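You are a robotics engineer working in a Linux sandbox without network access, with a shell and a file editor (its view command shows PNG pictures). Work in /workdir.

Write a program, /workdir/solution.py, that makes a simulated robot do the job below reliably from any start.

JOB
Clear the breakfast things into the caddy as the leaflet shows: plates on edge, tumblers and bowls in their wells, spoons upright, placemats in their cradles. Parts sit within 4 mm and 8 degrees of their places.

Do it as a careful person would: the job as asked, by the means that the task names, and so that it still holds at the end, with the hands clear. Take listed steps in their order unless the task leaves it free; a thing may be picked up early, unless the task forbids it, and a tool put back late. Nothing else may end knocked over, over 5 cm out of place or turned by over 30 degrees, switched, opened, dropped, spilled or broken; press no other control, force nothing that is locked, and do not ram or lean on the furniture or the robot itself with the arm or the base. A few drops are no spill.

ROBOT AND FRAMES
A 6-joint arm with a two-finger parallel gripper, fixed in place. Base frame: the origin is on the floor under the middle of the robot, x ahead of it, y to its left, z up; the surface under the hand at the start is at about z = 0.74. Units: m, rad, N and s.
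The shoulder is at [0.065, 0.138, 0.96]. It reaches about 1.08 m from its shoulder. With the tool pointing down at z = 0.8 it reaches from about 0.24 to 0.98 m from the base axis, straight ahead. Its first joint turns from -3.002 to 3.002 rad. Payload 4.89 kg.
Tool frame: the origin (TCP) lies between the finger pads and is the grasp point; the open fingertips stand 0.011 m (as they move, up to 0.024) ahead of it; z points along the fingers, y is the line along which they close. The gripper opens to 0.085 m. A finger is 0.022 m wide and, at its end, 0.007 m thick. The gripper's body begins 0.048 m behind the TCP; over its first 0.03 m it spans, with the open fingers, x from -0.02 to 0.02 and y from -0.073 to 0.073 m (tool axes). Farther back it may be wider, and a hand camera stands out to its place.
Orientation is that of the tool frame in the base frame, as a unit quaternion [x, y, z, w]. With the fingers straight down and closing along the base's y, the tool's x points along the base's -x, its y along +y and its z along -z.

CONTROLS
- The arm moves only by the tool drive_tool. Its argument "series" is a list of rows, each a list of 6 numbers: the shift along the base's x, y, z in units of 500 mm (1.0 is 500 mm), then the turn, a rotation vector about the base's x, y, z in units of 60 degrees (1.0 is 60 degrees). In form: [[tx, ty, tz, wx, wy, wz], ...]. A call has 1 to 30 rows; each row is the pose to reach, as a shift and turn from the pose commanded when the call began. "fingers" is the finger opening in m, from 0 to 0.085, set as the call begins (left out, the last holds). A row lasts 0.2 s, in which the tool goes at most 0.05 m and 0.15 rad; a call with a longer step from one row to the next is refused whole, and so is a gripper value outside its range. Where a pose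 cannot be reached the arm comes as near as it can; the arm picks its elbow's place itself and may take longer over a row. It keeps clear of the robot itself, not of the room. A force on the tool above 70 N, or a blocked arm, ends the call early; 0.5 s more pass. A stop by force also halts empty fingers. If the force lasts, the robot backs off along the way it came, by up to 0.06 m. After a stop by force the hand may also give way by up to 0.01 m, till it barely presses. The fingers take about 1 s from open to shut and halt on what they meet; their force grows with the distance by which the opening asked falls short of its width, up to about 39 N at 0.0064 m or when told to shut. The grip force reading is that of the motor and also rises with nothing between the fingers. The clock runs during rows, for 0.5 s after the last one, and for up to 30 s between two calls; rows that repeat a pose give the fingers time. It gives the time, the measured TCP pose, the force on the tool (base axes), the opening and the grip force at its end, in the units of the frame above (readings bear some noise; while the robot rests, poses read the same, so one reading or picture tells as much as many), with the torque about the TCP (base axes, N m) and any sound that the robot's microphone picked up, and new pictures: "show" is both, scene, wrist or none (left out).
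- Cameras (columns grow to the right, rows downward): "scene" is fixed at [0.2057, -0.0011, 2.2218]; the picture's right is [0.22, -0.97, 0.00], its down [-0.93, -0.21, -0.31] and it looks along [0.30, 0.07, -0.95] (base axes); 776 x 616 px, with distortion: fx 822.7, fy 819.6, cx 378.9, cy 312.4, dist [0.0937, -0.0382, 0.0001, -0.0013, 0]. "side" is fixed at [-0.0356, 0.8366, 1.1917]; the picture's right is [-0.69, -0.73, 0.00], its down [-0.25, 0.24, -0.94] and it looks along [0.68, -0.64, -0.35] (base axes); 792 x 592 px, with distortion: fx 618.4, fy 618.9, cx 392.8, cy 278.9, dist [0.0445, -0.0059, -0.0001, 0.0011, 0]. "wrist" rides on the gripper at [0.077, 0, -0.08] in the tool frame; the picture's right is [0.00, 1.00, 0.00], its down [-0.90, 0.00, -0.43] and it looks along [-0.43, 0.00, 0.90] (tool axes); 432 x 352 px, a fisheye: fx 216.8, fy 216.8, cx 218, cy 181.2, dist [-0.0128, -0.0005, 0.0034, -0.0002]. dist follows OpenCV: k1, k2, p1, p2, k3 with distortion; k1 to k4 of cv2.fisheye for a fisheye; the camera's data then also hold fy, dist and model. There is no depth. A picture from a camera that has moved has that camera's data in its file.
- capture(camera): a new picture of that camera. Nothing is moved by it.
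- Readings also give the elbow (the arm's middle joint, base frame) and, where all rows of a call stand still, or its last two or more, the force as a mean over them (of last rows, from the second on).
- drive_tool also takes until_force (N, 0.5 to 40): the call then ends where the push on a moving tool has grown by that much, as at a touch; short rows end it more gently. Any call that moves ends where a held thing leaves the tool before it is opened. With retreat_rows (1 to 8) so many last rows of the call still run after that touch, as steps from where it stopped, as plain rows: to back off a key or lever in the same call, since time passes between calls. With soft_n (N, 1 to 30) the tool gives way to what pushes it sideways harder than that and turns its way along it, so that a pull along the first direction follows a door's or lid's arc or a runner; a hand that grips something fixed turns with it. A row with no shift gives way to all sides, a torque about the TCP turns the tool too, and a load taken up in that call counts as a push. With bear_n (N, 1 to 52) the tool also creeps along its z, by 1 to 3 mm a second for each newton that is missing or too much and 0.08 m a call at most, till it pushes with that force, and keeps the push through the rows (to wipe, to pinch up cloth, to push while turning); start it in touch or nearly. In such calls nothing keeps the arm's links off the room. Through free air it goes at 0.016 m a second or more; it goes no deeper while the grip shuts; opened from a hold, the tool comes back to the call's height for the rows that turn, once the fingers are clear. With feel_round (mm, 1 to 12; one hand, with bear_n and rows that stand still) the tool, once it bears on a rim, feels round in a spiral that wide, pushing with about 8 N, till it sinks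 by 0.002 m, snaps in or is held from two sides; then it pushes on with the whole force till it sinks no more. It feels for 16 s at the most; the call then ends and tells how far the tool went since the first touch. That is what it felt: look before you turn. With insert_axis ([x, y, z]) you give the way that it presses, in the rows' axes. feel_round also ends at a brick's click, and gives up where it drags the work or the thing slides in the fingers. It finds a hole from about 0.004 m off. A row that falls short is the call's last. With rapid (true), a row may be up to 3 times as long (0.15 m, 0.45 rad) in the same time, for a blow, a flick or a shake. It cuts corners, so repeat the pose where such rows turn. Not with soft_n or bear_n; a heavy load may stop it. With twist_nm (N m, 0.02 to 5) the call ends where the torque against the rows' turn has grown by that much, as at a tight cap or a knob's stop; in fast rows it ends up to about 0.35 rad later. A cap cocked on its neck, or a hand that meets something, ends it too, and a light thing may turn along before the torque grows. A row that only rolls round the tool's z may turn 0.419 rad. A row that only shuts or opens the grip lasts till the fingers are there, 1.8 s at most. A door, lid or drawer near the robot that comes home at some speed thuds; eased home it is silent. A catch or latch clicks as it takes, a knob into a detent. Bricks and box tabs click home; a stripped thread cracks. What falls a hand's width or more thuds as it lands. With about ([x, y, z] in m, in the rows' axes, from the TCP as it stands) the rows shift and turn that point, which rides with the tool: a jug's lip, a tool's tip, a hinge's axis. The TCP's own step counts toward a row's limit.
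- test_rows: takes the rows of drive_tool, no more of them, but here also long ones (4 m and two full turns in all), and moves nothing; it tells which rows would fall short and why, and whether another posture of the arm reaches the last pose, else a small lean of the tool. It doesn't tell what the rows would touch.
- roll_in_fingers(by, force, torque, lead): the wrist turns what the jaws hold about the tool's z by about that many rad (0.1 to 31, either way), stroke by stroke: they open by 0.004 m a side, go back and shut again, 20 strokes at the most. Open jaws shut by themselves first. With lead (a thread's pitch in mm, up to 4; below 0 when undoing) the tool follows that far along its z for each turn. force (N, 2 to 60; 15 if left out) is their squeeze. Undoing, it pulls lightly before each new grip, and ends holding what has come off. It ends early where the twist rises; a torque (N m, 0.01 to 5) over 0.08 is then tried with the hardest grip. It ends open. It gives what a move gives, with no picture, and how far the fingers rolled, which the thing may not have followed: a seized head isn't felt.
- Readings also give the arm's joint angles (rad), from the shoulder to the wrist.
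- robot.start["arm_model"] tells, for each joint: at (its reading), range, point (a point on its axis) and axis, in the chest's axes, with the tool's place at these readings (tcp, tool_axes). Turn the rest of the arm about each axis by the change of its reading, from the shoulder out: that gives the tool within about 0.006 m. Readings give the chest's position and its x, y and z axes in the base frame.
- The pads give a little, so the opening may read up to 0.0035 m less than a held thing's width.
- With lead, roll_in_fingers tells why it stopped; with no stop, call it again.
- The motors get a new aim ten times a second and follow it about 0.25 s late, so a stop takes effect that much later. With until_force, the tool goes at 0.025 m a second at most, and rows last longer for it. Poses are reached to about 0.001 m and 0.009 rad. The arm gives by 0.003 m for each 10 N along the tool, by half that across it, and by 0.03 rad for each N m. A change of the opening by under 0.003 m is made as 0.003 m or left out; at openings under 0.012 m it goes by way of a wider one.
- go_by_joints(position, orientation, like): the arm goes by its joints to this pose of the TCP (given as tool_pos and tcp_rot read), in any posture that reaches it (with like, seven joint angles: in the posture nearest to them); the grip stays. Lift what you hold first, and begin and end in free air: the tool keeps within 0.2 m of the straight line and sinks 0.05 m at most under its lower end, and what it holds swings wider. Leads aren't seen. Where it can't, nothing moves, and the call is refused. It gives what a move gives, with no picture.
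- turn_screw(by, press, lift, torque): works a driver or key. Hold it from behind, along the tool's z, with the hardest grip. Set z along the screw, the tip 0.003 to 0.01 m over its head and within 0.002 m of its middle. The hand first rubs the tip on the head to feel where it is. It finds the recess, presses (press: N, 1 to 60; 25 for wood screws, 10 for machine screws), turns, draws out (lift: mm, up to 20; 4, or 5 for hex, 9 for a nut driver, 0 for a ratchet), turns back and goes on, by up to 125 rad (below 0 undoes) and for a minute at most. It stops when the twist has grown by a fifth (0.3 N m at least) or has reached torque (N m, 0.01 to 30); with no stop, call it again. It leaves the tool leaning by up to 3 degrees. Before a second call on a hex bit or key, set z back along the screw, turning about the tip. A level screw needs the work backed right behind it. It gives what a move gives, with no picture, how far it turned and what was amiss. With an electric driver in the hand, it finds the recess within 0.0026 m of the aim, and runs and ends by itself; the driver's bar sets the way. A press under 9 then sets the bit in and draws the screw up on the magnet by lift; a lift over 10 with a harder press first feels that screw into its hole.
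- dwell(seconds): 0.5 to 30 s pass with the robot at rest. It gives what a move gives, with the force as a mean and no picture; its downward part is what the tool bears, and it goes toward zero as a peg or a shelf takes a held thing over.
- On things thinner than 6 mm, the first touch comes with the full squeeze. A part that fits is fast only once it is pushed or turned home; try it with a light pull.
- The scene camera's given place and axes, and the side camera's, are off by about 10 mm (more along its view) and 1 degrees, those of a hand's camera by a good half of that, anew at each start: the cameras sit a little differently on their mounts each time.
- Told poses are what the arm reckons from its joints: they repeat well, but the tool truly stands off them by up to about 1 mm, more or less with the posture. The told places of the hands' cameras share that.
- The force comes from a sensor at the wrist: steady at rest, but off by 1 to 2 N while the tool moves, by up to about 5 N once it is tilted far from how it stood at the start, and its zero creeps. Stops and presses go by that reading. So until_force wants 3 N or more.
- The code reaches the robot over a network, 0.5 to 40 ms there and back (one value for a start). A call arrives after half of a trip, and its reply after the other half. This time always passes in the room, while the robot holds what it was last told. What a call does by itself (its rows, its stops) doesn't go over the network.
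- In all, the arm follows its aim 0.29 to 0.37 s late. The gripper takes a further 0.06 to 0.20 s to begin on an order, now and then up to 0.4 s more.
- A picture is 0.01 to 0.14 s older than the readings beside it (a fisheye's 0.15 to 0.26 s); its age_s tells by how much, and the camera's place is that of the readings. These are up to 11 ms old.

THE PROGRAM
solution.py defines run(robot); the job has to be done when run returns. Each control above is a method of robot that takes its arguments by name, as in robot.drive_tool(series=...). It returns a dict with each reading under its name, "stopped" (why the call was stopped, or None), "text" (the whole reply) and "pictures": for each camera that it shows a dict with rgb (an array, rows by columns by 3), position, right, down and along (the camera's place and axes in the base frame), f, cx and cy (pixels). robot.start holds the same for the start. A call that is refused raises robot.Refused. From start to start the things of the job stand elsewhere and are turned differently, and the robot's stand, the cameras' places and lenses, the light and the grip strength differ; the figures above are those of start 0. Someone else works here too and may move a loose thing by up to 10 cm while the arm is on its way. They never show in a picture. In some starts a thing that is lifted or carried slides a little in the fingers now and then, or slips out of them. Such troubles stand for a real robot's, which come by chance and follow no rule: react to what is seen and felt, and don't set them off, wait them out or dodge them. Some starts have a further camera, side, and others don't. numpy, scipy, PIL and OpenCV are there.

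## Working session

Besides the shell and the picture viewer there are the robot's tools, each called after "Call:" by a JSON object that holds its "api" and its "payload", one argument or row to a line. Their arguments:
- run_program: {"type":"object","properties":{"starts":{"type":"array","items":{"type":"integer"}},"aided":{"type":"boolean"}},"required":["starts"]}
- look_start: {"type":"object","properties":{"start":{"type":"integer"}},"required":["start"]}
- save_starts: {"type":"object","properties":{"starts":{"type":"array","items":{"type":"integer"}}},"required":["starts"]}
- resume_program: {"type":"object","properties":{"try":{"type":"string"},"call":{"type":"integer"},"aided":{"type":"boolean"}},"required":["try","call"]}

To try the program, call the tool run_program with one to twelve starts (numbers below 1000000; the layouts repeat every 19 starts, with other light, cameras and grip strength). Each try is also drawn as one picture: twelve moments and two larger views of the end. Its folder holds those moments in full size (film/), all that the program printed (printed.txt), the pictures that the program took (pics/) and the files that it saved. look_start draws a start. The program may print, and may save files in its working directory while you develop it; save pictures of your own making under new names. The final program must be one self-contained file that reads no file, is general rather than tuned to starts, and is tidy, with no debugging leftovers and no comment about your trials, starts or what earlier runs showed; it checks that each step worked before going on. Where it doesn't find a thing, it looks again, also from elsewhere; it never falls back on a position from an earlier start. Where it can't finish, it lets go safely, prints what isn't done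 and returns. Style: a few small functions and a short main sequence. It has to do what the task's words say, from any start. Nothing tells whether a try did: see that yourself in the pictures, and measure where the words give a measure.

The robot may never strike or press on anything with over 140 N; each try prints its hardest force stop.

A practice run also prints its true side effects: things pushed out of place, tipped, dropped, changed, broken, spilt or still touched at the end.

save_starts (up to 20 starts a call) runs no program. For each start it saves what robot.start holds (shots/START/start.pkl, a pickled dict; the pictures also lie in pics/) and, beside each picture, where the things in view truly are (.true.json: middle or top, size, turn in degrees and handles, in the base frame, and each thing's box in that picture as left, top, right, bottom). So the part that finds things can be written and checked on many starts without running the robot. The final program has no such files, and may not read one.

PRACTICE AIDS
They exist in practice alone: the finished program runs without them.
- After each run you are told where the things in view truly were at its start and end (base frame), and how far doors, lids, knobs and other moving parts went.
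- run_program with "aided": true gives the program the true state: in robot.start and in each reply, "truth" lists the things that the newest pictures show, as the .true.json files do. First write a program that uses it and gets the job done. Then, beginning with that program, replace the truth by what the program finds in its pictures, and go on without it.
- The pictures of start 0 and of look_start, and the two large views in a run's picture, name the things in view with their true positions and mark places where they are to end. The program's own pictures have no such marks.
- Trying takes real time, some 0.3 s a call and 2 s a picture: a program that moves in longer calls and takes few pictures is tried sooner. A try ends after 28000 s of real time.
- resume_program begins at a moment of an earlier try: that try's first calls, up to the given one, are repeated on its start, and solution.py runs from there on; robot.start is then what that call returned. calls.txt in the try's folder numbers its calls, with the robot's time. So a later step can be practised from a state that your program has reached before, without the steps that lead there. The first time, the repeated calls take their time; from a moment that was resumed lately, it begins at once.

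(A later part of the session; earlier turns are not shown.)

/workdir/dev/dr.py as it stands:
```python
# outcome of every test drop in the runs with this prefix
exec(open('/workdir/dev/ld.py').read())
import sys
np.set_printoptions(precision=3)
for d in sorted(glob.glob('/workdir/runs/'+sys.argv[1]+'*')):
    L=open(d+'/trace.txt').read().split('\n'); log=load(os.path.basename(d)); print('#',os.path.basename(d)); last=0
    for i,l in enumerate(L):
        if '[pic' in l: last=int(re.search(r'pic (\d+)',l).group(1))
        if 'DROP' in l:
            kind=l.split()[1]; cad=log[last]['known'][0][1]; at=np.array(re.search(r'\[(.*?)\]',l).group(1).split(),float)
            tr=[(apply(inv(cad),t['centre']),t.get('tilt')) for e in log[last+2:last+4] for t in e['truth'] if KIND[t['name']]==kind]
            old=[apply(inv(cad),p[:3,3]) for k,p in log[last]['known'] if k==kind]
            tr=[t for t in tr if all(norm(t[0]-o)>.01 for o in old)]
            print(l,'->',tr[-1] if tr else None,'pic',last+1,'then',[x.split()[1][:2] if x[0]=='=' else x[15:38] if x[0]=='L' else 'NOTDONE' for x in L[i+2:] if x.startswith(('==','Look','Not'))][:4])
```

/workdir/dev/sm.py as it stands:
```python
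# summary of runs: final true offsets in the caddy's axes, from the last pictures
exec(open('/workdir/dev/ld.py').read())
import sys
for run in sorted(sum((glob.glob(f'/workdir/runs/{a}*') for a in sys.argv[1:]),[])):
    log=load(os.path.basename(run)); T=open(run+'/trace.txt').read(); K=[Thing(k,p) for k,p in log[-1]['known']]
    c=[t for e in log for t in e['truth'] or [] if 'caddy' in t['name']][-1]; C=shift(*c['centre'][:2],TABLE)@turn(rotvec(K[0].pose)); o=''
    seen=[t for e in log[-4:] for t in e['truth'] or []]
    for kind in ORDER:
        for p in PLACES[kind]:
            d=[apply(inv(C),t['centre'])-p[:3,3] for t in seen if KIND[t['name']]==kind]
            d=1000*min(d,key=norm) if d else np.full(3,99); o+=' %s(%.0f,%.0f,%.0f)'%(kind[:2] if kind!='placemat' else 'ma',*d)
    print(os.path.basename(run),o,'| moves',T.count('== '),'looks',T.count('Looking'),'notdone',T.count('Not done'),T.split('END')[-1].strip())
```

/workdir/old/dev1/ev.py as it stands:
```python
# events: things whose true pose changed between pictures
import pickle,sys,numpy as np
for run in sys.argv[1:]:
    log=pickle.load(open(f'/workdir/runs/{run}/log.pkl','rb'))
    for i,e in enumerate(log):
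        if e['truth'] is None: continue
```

Call:
{"api": "run_program", "payload": {
  "starts": [57,60,66,70],
  "aided": true
}}

```text
start 57: the program ran to its end; ended at 2694 s after 1039 calls; force stops 0; side effects: none; picture: runs/015_start57/film.png
truly, at the start (base frame, m): clearing caddy middle [0.636, 0.168, 0.784], turned 175.0 degrees; breakfast plate middle [0.582, 0.428, 0.75], turned -86.0 degrees; steel curry bowl middle [0.924, 0.411, 0.759], turned 92.0 degrees; steel tumbler middle [0.727, 0.485, 0.782], turned -95.0 degrees; breakfast spoon middle [0.838, 0.447, 0.746], turned 76.0 degrees; rolled placemat middle [0.709, 0.597, 0.757], turned -6.0 degrees; breakfast plate middle [0.551, -0.155, 0.75], turned -119.0 degrees; steel curry bowl middle [0.734, -0.141, 0.759], turned -106.0 degrees; steel tumbler middle [0.816, -0.04, 0.782], turned -40.0 degrees; breakfast spoon middle [0.836, -0.219, 0.746], turned -101.0 degrees; rolled placemat middle [0.628, -0.357, 0.757], turned 10.0 degrees
truly, at the end (base frame, m): clearing caddy middle [0.637, 0.168, 0.784], turned 175.0 degrees; breakfast plate middle [0.715, 0.083, 0.841], turned -179.0 degrees; steel curry bowl middle [0.578, 0.159, 0.771], turned 66.0 degrees; steel tumbler middle [0.494, 0.086, 0.794], turned 178.0 degrees; breakfast spoon middle [0.678, 0.153, 0.825], turned -133.0 degrees; rolled placemat middle [0.642, 0.221, 0.769], turned -5.0 degrees; breakfast plate middle [0.71, 0.052, 0.841], turned -176.0 degrees; steel curry bowl middle [0.501, 0.164, 0.771], turned -134.0 degrees; steel tumbler middle [0.572, 0.078, 0.794], turned 158.0 degrees; breakfast spoon middle [0.762, 0.149, 0.824], turned -85.0 degrees; rolled placemat middle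 [0.647, 0.274, 0.769], turned -4.0 degrees; leaflet middle [0.998, 0.002, 0.873], turned -85.0 degrees
{'Looking again: test drop': 2, 'Looking again: stopped in row 9: the held thing left the tool; the commanded pose is now t': 2, 'Looking again: the fingers did not get hold of the bowl': 1, 'Looking again: the placemat did not go in': 15, 'Looking again: the tumbler did not go in': 1, 'Looking again: row 1 steps farther than a row can; nothing moved': 4}

start 60: the program ran to its end; ended at 737 s after 286 calls; force stops 0; side effects: none; picture: runs/015_start60/film.png
truly, at the start (base frame, m): clearing caddy middle [0.723, 0.024, 0.784], turned -91.0 degrees; breakfast plate middle [0.657, 0.325, 0.75], turned -83.0 degrees; steel curry bowl middle [0.825, 0.315, 0.759], turned -34.0 degrees; steel tumbler middle [0.916, 0.191, 0.782], turned -162.0 degrees; breakfast spoon middle [1.023, 0.259, 0.746], turned 105.0 degrees; rolled placemat middle [0.805, 0.513, 0.757], turned -6.0 degrees; breakfast plate middle [0.675, -0.285, 0.75], turned -20.0 degrees; steel curry bowl middle [0.839, -0.214, 0.759], turned -86.0 degrees; steel tumbler middle [0.841, -0.371, 0.782], turned -104.0 degrees; breakfast spoon middle [0.933, -0.259, 0.746], turned -110.0 degrees; rolled placemat middle [0.755, -0.482, 0.757], turned 14.0 degrees
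truly, at the end (base frame, m): clearing caddy middle [0.723, 0.024, 0.784], turned -91.0 degrees; breakfast plate middle [0.834, 0.108, 0.841], turned -94.0 degrees; steel curry bowl middle [0.737, -0.034, 0.771], turned -38.0 degrees; steel tumbler middle [0.816, -0.036, 0.794], turned 151.0 degrees; breakfast spoon middle [1.022, 0.259, 0.746], turned 106.0 degrees; rolled placemat middle [0.617, 0.024, 0.769], turned -90.0 degrees; breakfast plate middle [0.802, 0.105, 0.841], turned 85.0 degrees; steel curry bowl middle [0.737, -0.112, 0.771], turned -97.0 degrees; steel tumbler middle [0.814, -0.112, 0.794], turned -107.0 degrees; breakfast spoon middle [0.732, 0.148, 0.824], turned -172.0 degrees; rolled placemat middle [0.67, 0.026, 0.769], turned 89.0 degrees; leaflet middle [1.103, -0.152, 0.873], turned -85.0 degrees
{'Looking again: the fingers did not get hold of the spoon': 1, 'Looking again: test drop': 1, 'Not done: a spoon is not in its place': 1}

start 66: the program ran to its end; ended at 777 s after 325 calls; force stops 0; side effects: none; picture: runs/015_start66/film.png
truly, at the start (base frame, m): clearing caddy middle [0.52, -0.022, 0.784], turned -87.0 degrees; breakfast plate middle [0.457, 0.274, 0.75], turned -90.0 degrees; steel curry bowl middle [0.608, 0.231, 0.759], turned -92.0 degrees; steel tumbler middle [0.458, 0.515, 0.782], turned -30.0 degrees; breakfast spoon middle [0.782, 0.23, 0.746], turned 105.0 degrees; rolled placemat middle [0.562, 0.406, 0.757], turned 1.0 degrees; breakfast plate middle [0.442, -0.337, 0.75], turned 173.0 degrees; steel curry bowl middle [0.634, -0.298, 0.759], turned -89.0 degrees; steel tumbler middle [0.521, -0.569, 0.782], turned -9.0 degrees; breakfast spoon middle [0.715, -0.343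, 0.746], turned -82.0 degrees; rolled placemat middle [0.533, -0.49, 0.757], turned -2.0 degrees
truly, at the end (base frame, m): clearing caddy middle [0.52, -0.022, 0.784], turned -87.0 degrees; breakfast plate middle [0.626, 0.07, 0.841], turned -89.0 degrees; steel curry bowl middle [0.539, -0.08, 0.771], turned -130.0 degrees; steel tumbler middle [0.617, -0.076, 0.794], turned -6.0 degrees; breakfast spoon middle [0.522, 0.102, 0.824], turned 13.0 degrees; rolled placemat middle [0.414, -0.026, 0.769], turned -88.0 degrees; breakfast plate middle [0.594, 0.066, 0.841], turned 95.0 degrees; steel curry bowl middle [0.542, -0.158, 0.771], turned -86.0 degrees; steel tumbler middle [0.62, -0.153, 0.794], turned -6.0 degrees; breakfast spoon middle [0.526, 0.022, 0.824], turned 11.0 degrees; rolled placemat middle [0.467, -0.022, 0.769], turned 92.0 degrees; leaflet middle [0.862, -0.247, 0.873], turned -91.0 degrees
{'Looking again: test drop': 2, 'Looking again: the placemat may not be where it was put': 1}

start 70: the program ran to its end; ended at 833 s after 361 calls; force stops 0; side effects: none; picture: runs/015_start70/film.png
truly, at the start (base frame, m): clearing caddy middle [0.758, 0.07, 0.784], turned -90.0 degrees; breakfast plate middle [0.681, 0.365, 0.75], turned -5.0 degrees; steel curry bowl middle [0.958, 0.169, 0.759], turned 167.0 degrees; steel tumbler middle [0.838, 0.352, 0.782], turned -114.0 degrees; breakfast spoon middle [0.95, 0.364, 0.746], turned 123.0 degrees; rolled placemat middle [0.831, 0.529, 0.757], turned 12.0 degrees; breakfast plate middle [0.675, -0.235, 0.75], turned -20.0 degrees; steel curry bowl middle [0.841, -0.213, 0.759], turned -91.0 degrees; steel tumbler middle [0.846, -0.325, 0.782], turned -91.0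 degrees; breakfast spoon middle [0.949, -0.204, 0.746], turned -84.0 degrees; rolled placemat middle [0.769, -0.406, 0.757], turned -2.0 degrees
truly, at the end (base frame, m): clearing caddy middle [0.758, 0.07, 0.784], turned -90.0 degrees; breakfast plate middle [0.867, 0.156, 0.841], turned -91.0 degrees; steel curry bowl middle [0.774, 0.013, 0.771], turned 107.0 degrees; steel tumbler middle [0.852, 0.012, 0.794], turned -99.0 degrees; breakfast spoon middle [0.765, 0.195, 0.824], turned 8.0 degrees; rolled placemat middle [0.653, 0.072, 0.769], turned 90.0 degrees; breakfast plate middle [0.835, 0.152, 0.841], turned 90.0 degrees; steel curry bowl middle [0.774, -0.066, 0.771], turned -91.0 degrees; steel tumbler middle [0.851, -0.064, 0.794], turned -91.0 degrees; breakfast spoon middle [0.766, 0.116, 0.824], turned 4.0 degrees; rolled placemat middle [0.705, 0.069, 0.769], turned 90.0 degrees; leaflet middle [1.1, -0.105, 0.873], turned -93.0 degrees
{'Looking again: the fingers did not get hold of the bowl': 1, 'Looking again: test drop': 1}
```

```bash
cd /workdir/dev; python3 sm.py 015; python3 dr.py 015; B=3 python3 ev.py 015_start57 | head -120
```

```text
015_start57  pl(2,3,-1) pl(-0,4,-1) tu(-1,1,-0) tu(-1,0,-0) bo(0,-2,0) bo(-1,-0,0) sp(-2,1,-0) sp(2,4,1) ma(-0,1,-0) ma(-1,-1,-0) | moves 38 looks 25 notdone 0 t=2694 cpu=450
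015_start60  pl(-1,4,-1) pl(3,3,-1) tu(1,-0,-0) tu(-2,-1,-0) bo(0,-1,0) bo(-1,0,0) sp(0,0,-0) sp(-80,0,-0) ma(-1,1,-0) ma(2,-0,-0) | moves 12 looks 2 notdone 1 t=737 cpu=113
015_start66  pl(-2,4,-1) pl(0,4,-1) tu(1,1,-0) tu(-1,0,-0) bo(1,0,0) bo(1,-0,0) sp(1,0,-0) sp(1,1,-0) ma(-2,1,-0) ma(-1,-0,-0) | moves 14 looks 3 notdone 0 t=777 cpu=89
015_start70  pl(-1,3,-1) pl(3,3,-1) tu(0,0,-0) tu(-2,-1,-0) bo(-1,0,0) bo(-0,0,0) sp(-1,-0,-0) sp(-2,1,-0) ma(1,1,-0) ma(-2,1,-0) | moves 17 looks 2 notdone 0 t=833 cpu=86
# 015_start57
  DROP tumbler at 4 [-0.151  0.21   0.071] -> (array([-0.149,  0.211,  0.042]), 0) pic 20 then ['tu', 'tu', 'stopped in row 9: the h', 'bo']
  DROP bowl at 22 [ 0.019 -0.009  0.079] -> (array([ 0.019, -0.009,  0.055]), 0) pic 46 then ['bo', 'bo', 'stopped in row 9: the h', 'bo']
# 015_start60
  DROP bowl at 21 [-0.021 -0.058  0.079] -> (array([-0.029, -0.059,  0.031]), 0) pic 33 then ['bo', 'bo', 'sp', 'sp']
# 015_start66
  DROP tumbler at 23 [0.019 0.031 0.174] -> (array([0.02 , 0.03 , 0.078]), 0) pic 23 then ['test drop', 'tu', 'tu', 'bo']
  DROP bowl at 23 [0.027 0.001 0.114] -> (array([0.02 , 0.004, 0.055]), 0) pic 37 then ['bo', 'bo', 'sp', 'sp']
# 015_start70
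  DROP bowl at 14 [-0.153 -0.09   0.064] -> (array([-0.194, -0.092,  0.027]), 22) pic 40 then ['bo', 'bo', 'sp', 'sp']
== tumbler from [ 0.816 -0.04   0.782] to [0.572 0.08  0.794] opening 0.078  t=158 cpu=28
p18c66  fit grasp tumbler n1 share 1.00 sight 1.00 moved [ 0.2 -0.3  0. ] 2.1deg err [-0.6  0.  -0.5]
p19c71  fit check_grip tumbler n1 share 0.43 sight 0.58 moved [-1.6  1.   2.7] 4.9deg err [  0.2  -1.2 -13.1]
  DROP tumbler at 4 [-0.151  0.21   0.071]
Looking again: test drop
== tumbler from [0.727 0.484 0.783] to [0.494 0.087 0.794] opening 0.078  t=248 cpu=39
    [call 115] touch F=[-0.9, 1.9, 1.3] w=0.0568
  feel short 40.7 deliver
    [call 118] stopped in row 9: the held thing left the tool; the commanded pose is  F=[-0.6, -0.4, -0.1] w=0.0
Looking again: stopped in row 9: the held thing left the tool; the commanded pose is now the measured one
  cand tumbler 0.64(0.64 s2.7 [0.594 0.274 0.775] t90) 0.41(0.34 s1.4 [0.95  0.408 0.767] t86) 0.36(0.26 s2.1 [0.922 0.399 0.767] t86) 
== bowl from [0.925 0.412 0.759] to [0.579 0.158 0.771] opening 0.085  t=303 cpu=63
p35c134  fit grasp bowl n1 share 1.00 sight 1.00 moved [-0.8 -1.2 -0. ] 0.2deg err [ 0.2 -0.   0. ]
Looking again: the fingers did not get hold of the bowl
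== bowl from [0.9   0.33  0.759] to [0.579 0.158 0.771] opening 0.085  t=412 cpu=77
p44c171  fit grasp bowl n1 share 1.00 sight 1.00 moved [1.7 0.4 0. ] 0.7deg err [-0.5  0.2 -0. ]
p45c176  fit check_grip bowl n1 share 0.98 sight 0.79 moved [ 1.2  0.1 -1.1] 0.3deg err [-1.3 -0.3  0.5]
  DROP bowl at 22 [ 0.019 -0.009  0.079]
Looking again: test drop
== bowl from [ 0.735 -0.141  0.759] to [0.501 0.164 0.771] opening 0.085  t=508 cpu=91
p54c212  fit grasp bowl n1 share 1.00 sight 1.00 moved [-0.4 -0.4  0. ] 1.3deg err [-1.   0.4  0. ]
p55c217  fit check_grip bowl n1 share 1.00 sight 0.75 moved [ 0.7 -0.2 -0.6] 0.1deg err [-0.8  0.6  0.2]
    [call 218] stopped in row 9: the held thing left the tool; the commanded pose is  F=[0.5, -0.5, 0.4] w=0.0384
Looking again: stopped in row 9: the held thing left the tool; the commanded pose is now the measured one
== placemat from [0.711 0.597 0.757] to [0.644 0.221 0.769] opening 0.055  t=775 cpu=111
p78c335  fit check_grip placemat n1 share 0.64 sight 0.65 moved [-0.3  0.1  1.5] 2.3deg err [ 0.3 -0.4 -0.6]
    [call 337] touch F=[-0.6, -0.7, 0.5] w=0.0347
  feel short 27.6 deliver
Looking again: the placemat did not go in
== placemat from [0.709 0.597 0.757] to [0.644 0.221 0.769] opening 0.055  t=842 cpu=124
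p85c365  fit check_grip placemat n1 share 0.64 sight 0.65 moved [-0.1 -0.2  0.9] 1.7deg err [-0.2 -0.4 -1.3]
    [call 367] touch F=[-1.5, -1.5, 1.0] w=0.0347
  feel short 27.5 deliver
Looking again: the placemat did not go in
== placemat from [0.711 0.599 0.757] to [0.644 0.221 0.769] opening 0.055  t=921 cpu=138
p92c395  fit check_grip placemat n1 share 0.64 sight 0.67 moved [ 0.  -0.3  1. ] 1.3deg err [ 0.2 -0.4 -1.3]
    [call 397] touch F=[-1.0, -1.4, 1.0] w=0.0347
  feel short 27.4 deliver
Looking again: the placemat did not go in
== placemat from [0.708 0.599 0.757] to [0.644 0.221 0.769] opening 0.055  t=1001 cpu=152
p99c425  fit check_grip placemat n1 share 0.60 sight 0.66 moved [-0.9 -0.   1.1] 0.5deg err [ 0.9  0.1 -1. ]
    [call 427] touch F=[-0.6, -2.2, 1.7] w=0.0347
  feel short 26.8 deliver
Looking again: the placemat did not go in
== placemat from [0.711 0.6   0.757] to [0.648 0.273 0.769] opening 0.055  t=1080 cpu=166
p106c455  fit check_grip placemat n1 share 0.38 sight 0.65 moved [-3.7  1.   2.6] 6.8deg err [ 5.5 -1.2  1.3]
    [call 457] touch F=[-1.2, -0.9, 0.2] w=0.0347
  feel short 33.4 deliver
Looking again: the placemat did not go in
== placemat from [0.711 0.6   0.757] to [0.648 0.273 0.769] opening 0.055  t=1158 cpu=180
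p113c485  fit check_grip placemat n1 share 0.32 sight 0.65 moved [-2.7  1.1  2.2] 6.2deg err [ 3.8 -1.3  2.1]
    [call 487] touch F=[-0.9, -1.3, 1.3] w=0.0347
  feel short 29.6 deliver
Looking again: the placemat did not go in
== placemat from [0.711 0.6   0.757] to [0.648 0.273 0.769] opening 0.055  t=1238 cpu=194
p120c515  fit check_grip placemat n1 share 0.47 sight 0.63 moved [-1.7 -0.   4.6] 9.2deg err [ 2.8  0.  -0.7]
    [call 517] touch F=[-1.4, -0.7, 2.1] w=0.0347
  feel short 32.8 deliver
Looking again: the placemat did not go in
== placemat from [0.711 0.6   0.757] to [0.648 0.273 0.769] opening 0.055  t=1316 cpu=208
p127c545  fit check_grip placemat n1 share 0.37 sight 0.63 moved [-2.2  0.8  3.1] 6.5deg err [ 2.7 -0.7  0.7]
    [call 547] touch F=[-1.1, -1.1, 2.9] w=0.0347
  feel short 28.9 deliver
Looking again: the placemat did not go in
== tumbler from [0.596 0.281 0.775] to [0.494 0.087 0.794] opening 0.078  t=1430 cpu=244
    [call 591] touch F=[-0.7, -0.9, 1.0] w=0.056
  feel short 26.3 deliver
    [call 596] touch F=[1.2, -4.5, 2.8] w=0.056
Looking again: the tumbler did not go in
== tumbler from [0.598 0.279 0.776] to [0.493 0.086 0.794] opening 0.078  t=1537 cpu=254
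p145c613  fit grasp tumbler n1 share 0.60 sight 0.82 moved [-2.   1.1  0. ] 0.2deg err [ 1.3 -1.5  1. ]
p146c618  fit check_grip tumbler n1 share 0.67 sight 0.54 moved [0.1 0.3 0.6] 1.3deg err [ 0.5 -2.3 -0.2]
    [call 619] out of reach, approached as far as the arm can: row 11 (row 11: the ar F=[0.7, -1.7, 0.6] w=0.0563
Looking again: row 1 steps farther than a row can; nothing moved
== tumbler from [0.598 0.279 0.776] to [0.494 0.086 0.794] opening 0.078  t=1605 cpu=264
p151c640  fit grasp tumbler n1 share 0.59 sight 0.82 moved [-2.1  0.9  0. ] 0.7deg err [ 1.3 -1.8  0.7]
p152c645  fit check_grip tumbler n1 share 0.70 sight 0.54 moved [0.3 0.4 0.4] 1.5deg err [ 0.3 -2.2 -0.3]
    [call 646] out of reach, approached as far as the arm can: row 11 (row 11: the ar F=[0.3, -1.2, 0.9] w=0.056
Looking again: row 1 steps farther than a row can; nothing moved
== tumbler from [0.598 0.279 0.776] to [0.494 0.086 0.794] opening 0.078  t=1673 cpu=274
p157c667  fit grasp tumbler n1 share 0.57 sight 0.82 moved [-2.2  1.   0. ] 0.6deg err [ 1.  -1.2  0.8]
p158c672  fit check_grip tumbler n1 share 0.70 sight 0.54 moved [0.6 0.  1.7] 1.6deg err [ 0.1 -2.2 -0.5]
    [call 673] out of reach, approached as far as the arm can: row 11 (row 11: the ar F=[0.2, -2.1, 0.7] w=0.056
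Looking again: row 1 steps farther than a row can; nothing moved
== tumbler from [0.598 0.28  0.777] to [0.494 0.086 0.794] opening 0.078  t=1740 cpu=284
p163c694  fit grasp tumbler n1 share 0.52 sight 0.82 moved [-2.2  1.3  0. ] 1.1deg err [ 1.1 -1.9  0.2]
p164c699  fit check_grip tumbler n1 share 0.66 sight 0.54 moved [ 0.5 -0.2  0.9] 1.1deg err [ 0.7 -1.6 -0.6]
    [call 700] out of reach, approached as far as the arm can: row 11 (row 11: the ar F=[0.0, -2.1, 0.1] w=0.056
Looking again: row 1 steps farther than a row can; nothing moved
== placemat from [0.711 0.602 0.758] to [0.643 0.222 0.769] opening 0.055  t=1808 cpu=294
p171c729  fit check_grip placemat n1 share 0.65 sight 0.66 moved [ 0.8 -0.   0.1] 0.6deg err [-0.8 -0.7 -0.7]
    [call 731] touch F=[-0.6, -1.7, 1.9] w=0.0347
  feel short 25.4 deliver
Looking again: the placemat did not go in
== placemat from [0.711 0.6   0.757] to [0.643 0.222 0.769] opening 0.055  t=1884 cpu=308
p178c759  fit check_grip placemat n1 share 0.64 sight 0.65 moved [-0.1  0.   0.2] 0.0deg err [ 0.1  0.2 -1. ]
    [call 761] touch F=[-0.6, -2.4, 1.5] w=0.0347
  feel short 25.6 deliver
Looking again: the placemat did not go in
== placemat from [ 0.626 -0.358  0.758] to [0.643 0.222 0.769] opening 0.055  t=1965 cpu=323
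p185c790  fit check_grip placemat n1 share 0.59 sight 0.65 moved [-0.5 -0.1  0.3] 0.3deg err [ 0.6 -0.6 -0.6]
    [call 792] touch F=[-0.9, -1.8, 0.9] w=0.0347
  feel short 25.1 deliver
Looking again: the placemat did not go in
== placemat from [ 0.629 -0.356  0.757] to [0.647 0.273 0.769] opening 0.055  t=2119 cpu=340
p196c843  fit check_grip placemat n1 share 0.75 sight 0.57 moved [0.1 0.3 4.7] 7.3deg err [-0.5  0.1 -1.5]
    [call 845] touch F=[-1.2, -1.7, 1.8] w=0.0347
  feel short 33.9 deliver
Looking again: the placemat did not go in
== placemat from [ 0.629 -0.355  0.757] to [0.647 0.273 0.769] opening 0.055  t=2200 cpu=354
p203c876  fit check_grip placemat n1 share 0.76 sight 0.57 moved [ 0.4 -0.1  3.7] 6.5deg err [-0.4 -0.1 -1.6]
    [call 878] touch F=[-0.9, -1.9, 2.2] w=0.0347
  feel short 34.1 deliver
Looking again: the placemat did not go in
== placemat from [ 0.63  -0.356  0.757] to [0.647 0.273 0.769] opening 0.055  t=2293 cpu=368
p210c909  fit check_grip placemat n1 share 0.74 sight 0.58 moved [0.4 0.2 4.3] 6.9deg err [-0.2  0.2 -1.4]
    [call 911] touch F=[-0.7, -2.1, 0.8] w=0.0347
  feel short 33.5 deliver
Looking again: the placemat did not go in
== placemat from [ 0.631 -0.355  0.757] to [0.647 0.273 0.769] opening 0.055  t=2382 cpu=382
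```

```bash
cd /workdir/dev; B=8 C=1 python3 ev.py 015_start60 | head -70; echo; B=6 python3 ev.py 015_start66 | tail -12; echo;  B=6 python3 ev.py 015_start70 | head -30
```

```text
p9c22  fit explore caddy n10 share 0.88 sight 6.68 moved [-0. -0.  0.] 0.0deg err [0.5 0.2 0. ]
  cand plate 0.93(0.88 s3.2 [0.656 0.324 0.75 ] t0) 0.87(0.82 s2.8 [ 0.673 -0.285  0.75 ] t0) 0.26(0.25 s1.2 [0.291 0.757 0.75 ] t0) 0.
  cand tumbler 0.93(0.88 s1.8 [0.913 0.189 0.783] t0) 0.68(0.63 s2.0 [ 0.839 -0.372  0.783] t0) 0.35(0.44 s1.0 [0.363 0.708 0.782] t0) 
  cand bowl 1.05(1.00 s2.3 [0.823 0.314 0.759] t0) 1.02(0.97 s3.8 [ 0.837 -0.213  0.759] t0) 0.37(0.32 s2.3 [0.962 0.209 0.759] t0) 0.3
  cand spoon 0.79(0.74 s2.2 [1.02  0.258 0.746] t89) 0.68(0.63 s3.0 [ 0.931 -0.259  0.746] t89) 0.63(0.58 s2.7 [ 0.951 -0.201  0.746] t
  cand placemat 0.73(0.68 s2.7 [ 0.751 -0.483  0.757] t89) 0.73(0.68 s2.7 [ 0.751 -0.483  0.757] t89) 0.68(0.63 s2.6 [0.8   0.512 0.757
== spoon from [1.02  0.258 0.746] to [0.93  0.39  0.746] opening 0.033  t=48 cpu=24
p10c28  fit grasp spoon n1 share 0.58 sight 1.00 moved [ 0.2 -0.4 -0. ] 1.9deg err [3.  1.3 0. ]
Looking again: the fingers did not get hold of the spoon
p27c103  fit grasp tumbler n1 share 1.00 sight 1.00 moved [ 1.   0.2 -0. ] 2.6deg err [ 1.1  0.6 -0.5]
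p28c108  fit check_grip tumbler n1 share 0.98 sight 0.69 moved [ 1.1 -1.2 -1.6] 0.6deg err [0.3 1.9 1.6]
p29c110  fit check_grip tumbler n1 share 0.96 sight 0.69 moved [ 0.2 -0.6 -0.8] 0.4deg err [-1.1  2.8  2.3]
p30c115  fit transfer tumbler n1 share 0.83 sight 1.00 moved [-0.6  1.3 -0. ] 2.3deg err [ 0.3  0.7 -0.3]
  misfit 0.32 [-1.3 -0.7 -0. ]
== bowl from [0.824 0.314 0.759] to [ 0.737 -0.034  0.771] opening 0.085  t=300 cpu=40
p31c120  fit grasp bowl n1 share 1.00 sight 1.00 moved [ 0.2  0.8 -0. ] 3.3deg err [0.9 0.4 0. ]
p32c125  fit check_grip bowl n1 share 0.88 sight 0.77 moved [ 0.7  1.1 -0.5] 0.3deg err [ 0.4 -0.2  0.9]
  DROP bowl at 21 [-0.021 -0.058  0.079]
Looking again: test drop
  cand bowl 0.98(0.93 s2.5 [ 0.837 -0.214  0.759] t0) 0.94(0.99 s4.0 [0.662 0.053 0.77 ] t1) 0.50(0.44 s1.4 [ 0.835 -0.203  0.77 ] t73)
== placemat from [0.805 0.516 0.757] to [0.617 0.025 0.769] opening 0.055  t=611 cpu=87
p57c244  fit grasp placemat n1 share 0.91 sight 0.90 moved [-1.6 -3.4  0. ] 2.6deg err [ 1.4  0.1 -0.5]
p58c249  fit check_grip placemat n1 share 0.81 sight 0.62 moved [ 0.5  0.5 -0.3] 0.2deg err [ 1.   0.5 -0.1]
p59c252  fit check_grip placemat n1 share 0.36 sight 0.60 moved [-0.1  0.9  1.9] 2.8deg err [ 0.3 -1.4 -2.3]
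    [call 254] touch F=[-0.3, 0.1, 1.3] w=0.0348
  feel short 5.4 deliver
p60c257  fit transfer placemat n1 share 0.57 sight 0.88 moved [ 0.4 -1.9  0. ] 0.4deg err [ 0.1  0.5 -0.3]
  misfit 0.76 [1.9 0.4 0. ]
Not done: a spoon is not in its place

p35c139  fit grasp bowl n1 share 0.76 sight 1.00 moved [-0.1  0.6 -0. ] 0.0deg err [-1.3 -0.3  0. ]
p36c144  fit check_grip bowl n1 share 0.97 sight 0.67 moved [ 0.8 -0.5 -0.5] 0.5deg err [-1.1 -0.1  0.4]
  DROP bowl at 23 [0.027 0.001 0.114]
Looking again: test drop
== placemat from [ 0.532 -0.49   0.757] to [ 0.467 -0.024  0.769] opening 0.055  t=628 cpu=67
p61c272  fit grasp placemat n1 share 0.90 sight 0.89 moved [2.1 0.5 0. ] 0.1deg err [-0.9  0.  -0.5]
p62c277  fit check_grip placemat n1 share 0.77 sight 0.61 moved [-1.1  0.7 -0.1] 0.4deg err [-0.1 -0.5 -0.7]
p63c280  fit check_grip placemat n1 share 0.24 sight 0.60 moved [ 0.2 -2.5  2.7] 3.3deg err [ 0.4  3.4 -3.2]
    [call 282] touch F=[1.0, -0.8, 0.0] w=0.0348
  feel short 7.1 deliver
p64c285  fit transfer placemat n1 share 0.45 sight 0.86 moved [0.3 2.2 0. ] 0.2deg err [-0.6 -0.1 -0.3]
Looking again: the placemat may not be where it was put

  cand spoon 0.79(0.74 s3.9 [ 0.948 -0.205  0.746] t89) 0.70(0.72 s1.4 [0.95  0.363 0.746] t89) 0.66(0.61 s3.9 [ 0.941 -0.145  0.746] t
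  cand placemat 0.67(0.62 s2.5 [ 0.767 -0.407  0.758] t89) 0.67(0.62 s2.5 [ 0.768 -0.407  0.758] t89) 0.67(0.62 s2.5 [ 0.768 -0.407  0.
== bowl from [0.957 0.168 0.759] to [0.81  0.45  0.759] opening 0.085  t=48 cpu=26
p10c28  fit grasp bowl n1 share 1.00 sight 1.00 moved [ 0.1  0.1 -0. ] 0.0deg err [1.1 1.1 0. ]
    [call 30] touch F=[0.8, -0.1, -0.1] w=0.0852
  feel short 10.4 grasp
Looking again: the fingers did not get hold of the bowl
p36c143  fit check_grip tumbler n1 share 0.83 sight 0.65 moved [ 0.3 -0.7 -0.8] 0.5deg err [-1.7  1.4  1.3]
p37c148  fit transfer tumbler n1 share 1.00 sight 1.00 moved [-0.3  1.9 -0. ] 1.5deg err [-0.2  0.  -0.3]
  misfit 0.47 [-1.9 -0.3 -0. ]
== bowl from [0.809 0.452 0.759] to [0.774 0.013 0.771] opening 0.085  t=362 cpu=51
p38c153  fit grasp bowl n1 share 1.00 sight 1.00 moved [-0.5 -0.8  0. ] 0.0deg err [ 0.8  0.1 -0. ]
p39c158  fit check_grip bowl n1 share 0.82 sight 0.79 moved [-0.4  0.  -0.3] 0.3deg err [0.7 0.2 0.2]
  DROP bowl at 14 [-0.153 -0.09   0.064]
Looking again: test drop
```

```bash
cd /workdir/dev; grep -n "" ../runs/015_start57/trace.txt | sed -n '/DROP tumbler/,/== bowl from \[ 0.735/p' | grep -v "fit update\|fit check " | cut -c1-220 | head -90; grep -n "^11[0-9]\b" ../runs/015_start57/calls.txt | cut -c1-300
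```

```text
48:  DROP tumbler at 4 [-0.151  0.21   0.071]
49:Looking again: test drop
50:    [pic 20 call 80 tour]
51:    [pic 21 call 82 tour]
52:    [pic 22 call 84 tour]
53:    [pic 23 call 86 tour]
60:  cand tumbler 0.90(0.85 s4.0 [ 0.769 -0.054  0.782] t0) 0.64(0.69 s4.0 [ 0.771 -0.054  0.782] t1) 0.57(0.52 s2.0 [0.853 0.325 0.783] t0) 0.33(0.38 s1.1 [0.519 0.353 0.783] t0) 0.31(0.41 s0.8 [0.288 0.088 0.766] t86)
61:== tumbler from [ 0.769 -0.054  0.782] to [0.573 0.08  0.794] opening 0.078  t=206 cpu=37
62:    [pic 24 call 90 grasp]
63:  fit grasp tumbler n1 share 1.00 sight 1.00 moved [-0.3  0.   0. ] 1.0deg err [-1.2  0.3 -0.5]
64:    [pic 25 call 95 check_grip]
65:  fit check_grip tumbler n1 share 0.78 sight 0.56 moved [ 0.6 -0.1 -0.7] 0.3deg err [-1.2  0.2  0.6]
66:    [pic 26 call 97 check_grip]
67:  fit check_grip tumbler n1 share 0.97 sight 0.56 moved [-0.1 -0.3 -0.4] 0.2deg err [-1.9  1.   0.4]
68:    [call 99] stopped in row 28: the force on the tool changed by as much as was ask F=[-0.2, -0.3, 0.9] w=0.0571
69:  feel short 1.9 deliver
70:    [pic 27 call 102 transfer]
71:  fit transfer tumbler n1 share 1.00 sight 1.00 moved [-0.3 -0.1  0. ] 2.3deg err [-1.4  0.3 -0.3]
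72:  misfit 0.07 [0.3 0.1 0. ]
73:== tumbler from [0.727 0.484 0.783] to [0.494 0.087 0.794] opening 0.078  t=248 cpu=39
74:    [pic 28 call 106 grasp]
75:  fit grasp tumbler n1 share 1.00 sight 1.00 moved [0.1 0.7 0. ] 1.4deg err [-0.  -0.1 -0.5]
78:    [pic 29 call 111 check_grip]
79:  fit check_grip tumbler n1 share 1.00 sight 0.54 moved [ 0.3  0.  -0.6] 0.2deg err [-0.5  0.  -0. ]
80:    [pic 30 call 113 check_grip]
81:  fit check_grip tumbler n1 share 0.27 sight 0.52 moved [1.4 0.1 4.3] 1.2deg err [26.5 10.5 -9.1]
83:    [call 115] stopped in row 3: the force on the tool changed by as much as was aske F=[-0.9, 1.9, 1.3] w=0.0568
84:  feel short 40.7 deliver
85:    [call 118] stopped in row 9: the held thing left the tool; the commanded pose is  F=[-0.6, -0.4, -0.1] w=0.0
86:Looking again: stopped in row 9: the held thing left the tool; the commanded pose is now the measured one
87:    [pic 31 call 123 tour]
88:    [pic 32 call 125 tour]
89:    [pic 33 call 127 tour]
90:    [pic 34 call 129 tour]
98:  cand tumbler 0.64(0.64 s2.7 [0.594 0.274 0.775] t90) 0.41(0.34 s1.4 [0.95  0.408 0.767] t86) 0.36(0.26 s2.1 [0.922 0.399 0.767] t86) 0.32(0.27 s3.7 [0.592 0.302 0.783] t0) 0.31(0.99 s0.3 [0.573 0.086 0.794] t0)
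99:== bowl from [0.925 0.412 0.759] to [0.579 0.158 0.771] opening 0.085  t=303 cpu=63
100:    [pic 35 call 134 grasp]
101:  fit grasp bowl n1 share 1.00 sight 1.00 moved [-0.8 -1.2 -0. ] 0.2deg err [ 0.2 -0.   0. ]
102:Looking again: the fingers did not get hold of the bowl
103:    [pic 36 call 142 tour]
104:    [pic 37 call 144 tour]
105:    [pic 38 call 146 tour]
106:    [pic 39 call 148 tour]
115:  cand bowl 1.02(0.97 s3.8 [0.997 0.39  0.759] t0) 0.95(1.00 s3.8 [0.999 0.39  0.756] t2) 0.53(0.43 s2.8 [1.007 0.39  0.77 ] t73) 0.47(0.77 s0.8 [ 0.525 -0.01   0.759] t0) 0.46(0.36 s2.6 [0.988 0.383 0.77 ] t73)
116:== bowl from [0.997 0.39  0.759] to [0.9   0.33  0.759] opening 0.085  t=367 cpu=75
117:    [pic 40 call 153 grasp]
118:  fit grasp bowl n1 share 1.00 sight 1.00 moved [-1. -0. -0.] 4.5deg err [ 1.7 -0.5  0. ]
119:    [pic 41 call 158 check_grip]
120:  fit check_grip bowl n1 share 0.85 sight 0.71 moved [ 0.6 -0.3 -2.1] 0.1deg err [ 1.3 -0.1  1.7]
121:    [pic 42 call 160 check_grip]
122:  fit check_grip bowl n1 share 0.81 sight 0.71 moved [ 0.1 -0.5  0.1] 0.1deg err [1.  0.6 1.1]
123:    [pic 43 call 165 transfer]
124:  fit transfer bowl n1 share 0.99 sight 1.00 moved [-0.2  0.4 -0. ] 4.6deg err [1.2 0.6 0. ]
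125:  misfit 76.08 [-304.3 -199.8  -11.8]
126:== bowl from [0.9   0.33  0.759] to [0.579 0.158 0.771] opening 0.085  t=412 cpu=77
127:    [pic 44 call 171 grasp]
128:  fit grasp bowl n1 share 1.00 sight 1.00 moved [1.7 0.4 0. ] 0.7deg err [-0.5  0.2 -0. ]
130:    [pic 45 call 176 check_grip]
131:  fit check_grip bowl n1 share 0.98 sight 0.79 moved [ 1.2  0.1 -1.1] 0.3deg err [-1.3 -0.3  0.5]
132:  DROP bowl at 22 [ 0.019 -0.009  0.079]
133:Looking again: test drop
134:    [pic 46 call 185 tour]
135:    [pic 47 call 187 tour]
136:    [pic 48 call 189 tour]
137:    [pic 49 call 191 tour]
144:  cand bowl 0.92(0.97 s4.0 [0.621 0.179 0.794] t1) 0.65(0.60 s3.0 [ 0.731 -0.14   0.759] t0) 0.42(0.47 s3.9 [0.577 0.076 0.808] t12) 0.39(0.44 s2.5 [0.606 0.294 0.773] t46) 0.32(0.43 s1.1 [0.595 0.292 0.771] t75)
145:== bowl from [0.621 0.179 0.794] to [0.579 0.157 0.771] opening 0.085  t=467 cpu=89
146:    [pic 50 call 195 grasp]
147:  fit grasp bowl n1 share 0.98 sight 1.00 moved [ 0.1 -0.7  0. ] 1.4deg err [-0.8  0.4  1. ]
148:    [pic 51 call 200 check_grip]
149:  fit check_grip bowl n1 share 0.99 sight 0.75 moved [-0.1  0.2  1. ] 1.3deg err [-1.4  0.6 -0.3]
150:    [pic 52 call 202 check_grip]
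151:  fit check_grip bowl n1 share 0.98 sight 0.75 moved [ 0.3 -1.1 -0.9] 1.0deg err [-1.3  1.8  1.5]
152:  feel short 1.6 deliver
153:    [pic 53 call 207 transfer]
154:  fit transfer bowl n1 share 0.99 sight 1.00 moved [-0.7  1.5 -0. ] 2.2deg err [-0.4  0.1  0.2]
155:  misfit 0.36 [ 0.9 -1.4 -0. ]
156:== bowl from [ 0.735 -0.141  0.759] to [0.501 0.164 0.771] opening 0.085  t=508 cpu=91
110:110 263.7 s drive_tool
111:111 263.7 s capture
112:112 270.3 s drive_tool
113:113 270.3 s capture
114:114 271.4 s drive_tool
115:115 272.5 s drive_tool
116:116 274.1 s drive_tool
117:117 275.6 s drive_tool
118:118 279.0 s drive_tool
119:119 280.8 s drive_tool
```

```bash
cd /workdir/dev; cat ov.py; cat ld.py; head -c 1500 ../runs/015_start57/calls.txt
```

```text
# overlays of known things (from the next picture's knowledge) on logged pictures
exec(open('/workdir/dev/ld.py').read())
import sys
log=load(sys.argv[1]); ims=[]; k=float(os.environ.get('K',1.3))
for i in map(int,sys.argv[2:]):
    e=log[i]; v=view(e,log[-1]['mount'].copy()); im=bgr(v.lens,k)
    if not os.environ.get('RAW'):
      for kind,p in log[min(i+int(os.environ.get('NX',0)),len(log)-1)]['known'][2:]: draw(v,Thing(kind,p),k,im)
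    cv2.putText(im,str(i),(5,20),0,.7,(0,255,255),2); ims.append(im)
cv2.imwrite('/workdir/v/a.png',mont(ims,min(len(ims),int(os.environ.get('N',3)))))
import pickle,glob,re,time,os,json
for f in os.environ.get('PARTS','p0_geom p1_kin p2_shapes p3_vision p4_hand p5_plan p6_job').split(): exec(open(f'/workdir/dev/{f}.py').read())
np.set_printoptions(precision=2,suppress=True,linewidth=170)
KIND={'clearing caddy':'caddy','breakfast plate':'plate','steel curry bowl':'bowl','steel tumbler':'tumbler','breakfast spoon':'spoon','rolled placemat':'placemat','leaflet':'leaflet'}
def yaw(T): return np.degrees(np.arctan2(T[1,0],T[0,0]))
def bgr(pic,k=1): return cv2.resize((255*(pic['rgb'][:,:,::-1]/255)**.75).astype(np.uint8),None,fx=k,fy=k,interpolation=cv2.INTER_CUBIC)
def draw(v,thing,k=2,im=None,col=(0,255,0)):
    if im is None: im=bgr(v.lens,k)
    for u in v.project(apply(thing.pose,OUTLINES[thing.aspect][:,:3])):
        if np.abs(u).max()<2000: cv2.circle(im,tuple(((u+.5)*k*8-4).round().astype(int)),6,col,-1,cv2.LINE_AA,3)
    return im
def mont(ims,n):
    ims=list(ims)
    while len(ims)%n: ims.append(np.zeros_like(ims[0]))
    return np.vstack([np.hstack(ims[i:i+n]) for i in range(0,len(ims),n)])
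LEAF={0:(.998,.002,-85),1:(.979,-.137,-86),2:(1.003,-.209,-95),3:(1.103,-.152,-85),4:(1.057,-.067,-86),5:(.931,-.026,-86),6:(1.054,-.19,-90),7:(.941,-.077,-99),8:(.891,-.156,-93),9:(.862,-.247,-91),11:(.884,-.047,-99),12:(1.023,.01,-98),13:(1.1,-.105,-93),15:(.999,-.131,-90),17:(.945,-.053,-88),14:(.98,.014,-94),10:(.98,-.09,-88),16:(.95,-.078,-87),18:(.95,0,-93)}
def flat(t): return Thing(KIND[t['name']],shift(*t['centre'][:2],TABLE)@turn(Z*t['yaw']*DEG)@RESTING[KIND[t['name']]])
def layout(s):
    T=[flat(t) for t in json.load(open(f'/workdir/shots/{s}/pics/000_scene.true.json'))['things'] if t['name']!='leaflet']
    return T[0],Thing('leaflet',shift(*LEAF[s][:2],TABLE)@turn(Z*LEAF[s][2]*DEG)),T[1:]
def load(run): return pickle.load(open(f'/workdir/runs/{run}/log.pkl','rb'))
def view(e,mount=None): return View(e['pic'],e['width'],e['mount'].copy() if mount is None else mount)
def tool(e): return shift(*e['tool_pos'])@turn(Rotation.from_quat(e['tcp_rot']).as_rotvec())
1 1.5 s drive_tool
2 4.0 s drive_tool
3 4.0 s capture
4 7.1 s drive_tool
5 7.1 s capture
6 10.4 s drive_tool
7 10.4 s capture
8 13.1 s drive_tool
9 13.1 s capture
10 16.9 s drive_tool
11 16.9 s capture
12 20.8 s drive_tool
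13 20.8 s capture
14 26.4 s drive_tool
15 31.4 s drive_tool
16 31.4 s capture
17 34.7 s drive_tool
18 34.7 s capture
19 38.3 s drive_tool
20 38.3 s capture
21 42.4 s drive_tool
22 42.4 s capture
23 44.9 s drive_tool
24 64.2 s drive_tool
25 69.1 s drive_tool
26 71.8 s drive_tool
27 73.2 s drive_tool
28 73.2 s capture
29 74.4 s drive_tool
30 78.9 s drive_tool
31 80.7 s drive_tool
32 81.9 s drive_tool
33 81.9 s capture
34 89.7 s drive_tool
35 91.5 s drive_tool
36 91.5 s capture
37 92.6 s drive_tool
38 99.2 s drive_tool
39 105.8 s drive_tool
40 108.2 s drive_tool
41 110.1 s drive_tool
42 111.7 s drive_tool
43 111.7 s capture
44 113.4 s drive_tool
45 117.5 s drive_tool
46 120.1 s drive_tool
47 121.5 s drive_tool
48 121.5 s capture
49 122.8 s drive_tool
50 127.2 s drive_tool
51 129.0 s drive_tool
52 130.2 s drive_tool
53 130.2 s capture
54 137.6 s drive_tool
55 137.6 s capture
56 138.8 s drive_tool
57 145.4 s drive_tool
58 152.0 s drive_tool
59 154.4 s drive_tool
60 156.2 s drive_tool
61 157.9 s drive_tool
62 157.9 s capture
63 159.9 s drive_tool
64 163.0 s drive_tool
65 165.3 s drive_tool
66 165.3 s capture
67 166.6 s drive_tool
68 171.0 s drive_tool
69 173.0 s drive_tool
70 174.2 s drive_tool
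71 174.2 s capture
72 176.8 s drive_tool
73 178.8 s drive_tool
74 180
```

```bash
cd /workdir/dev; RAW=1 K=1.2 N=3 python3 ov.py 015_start57 29 30 31 35 144 145
```

```text
(no output)
```

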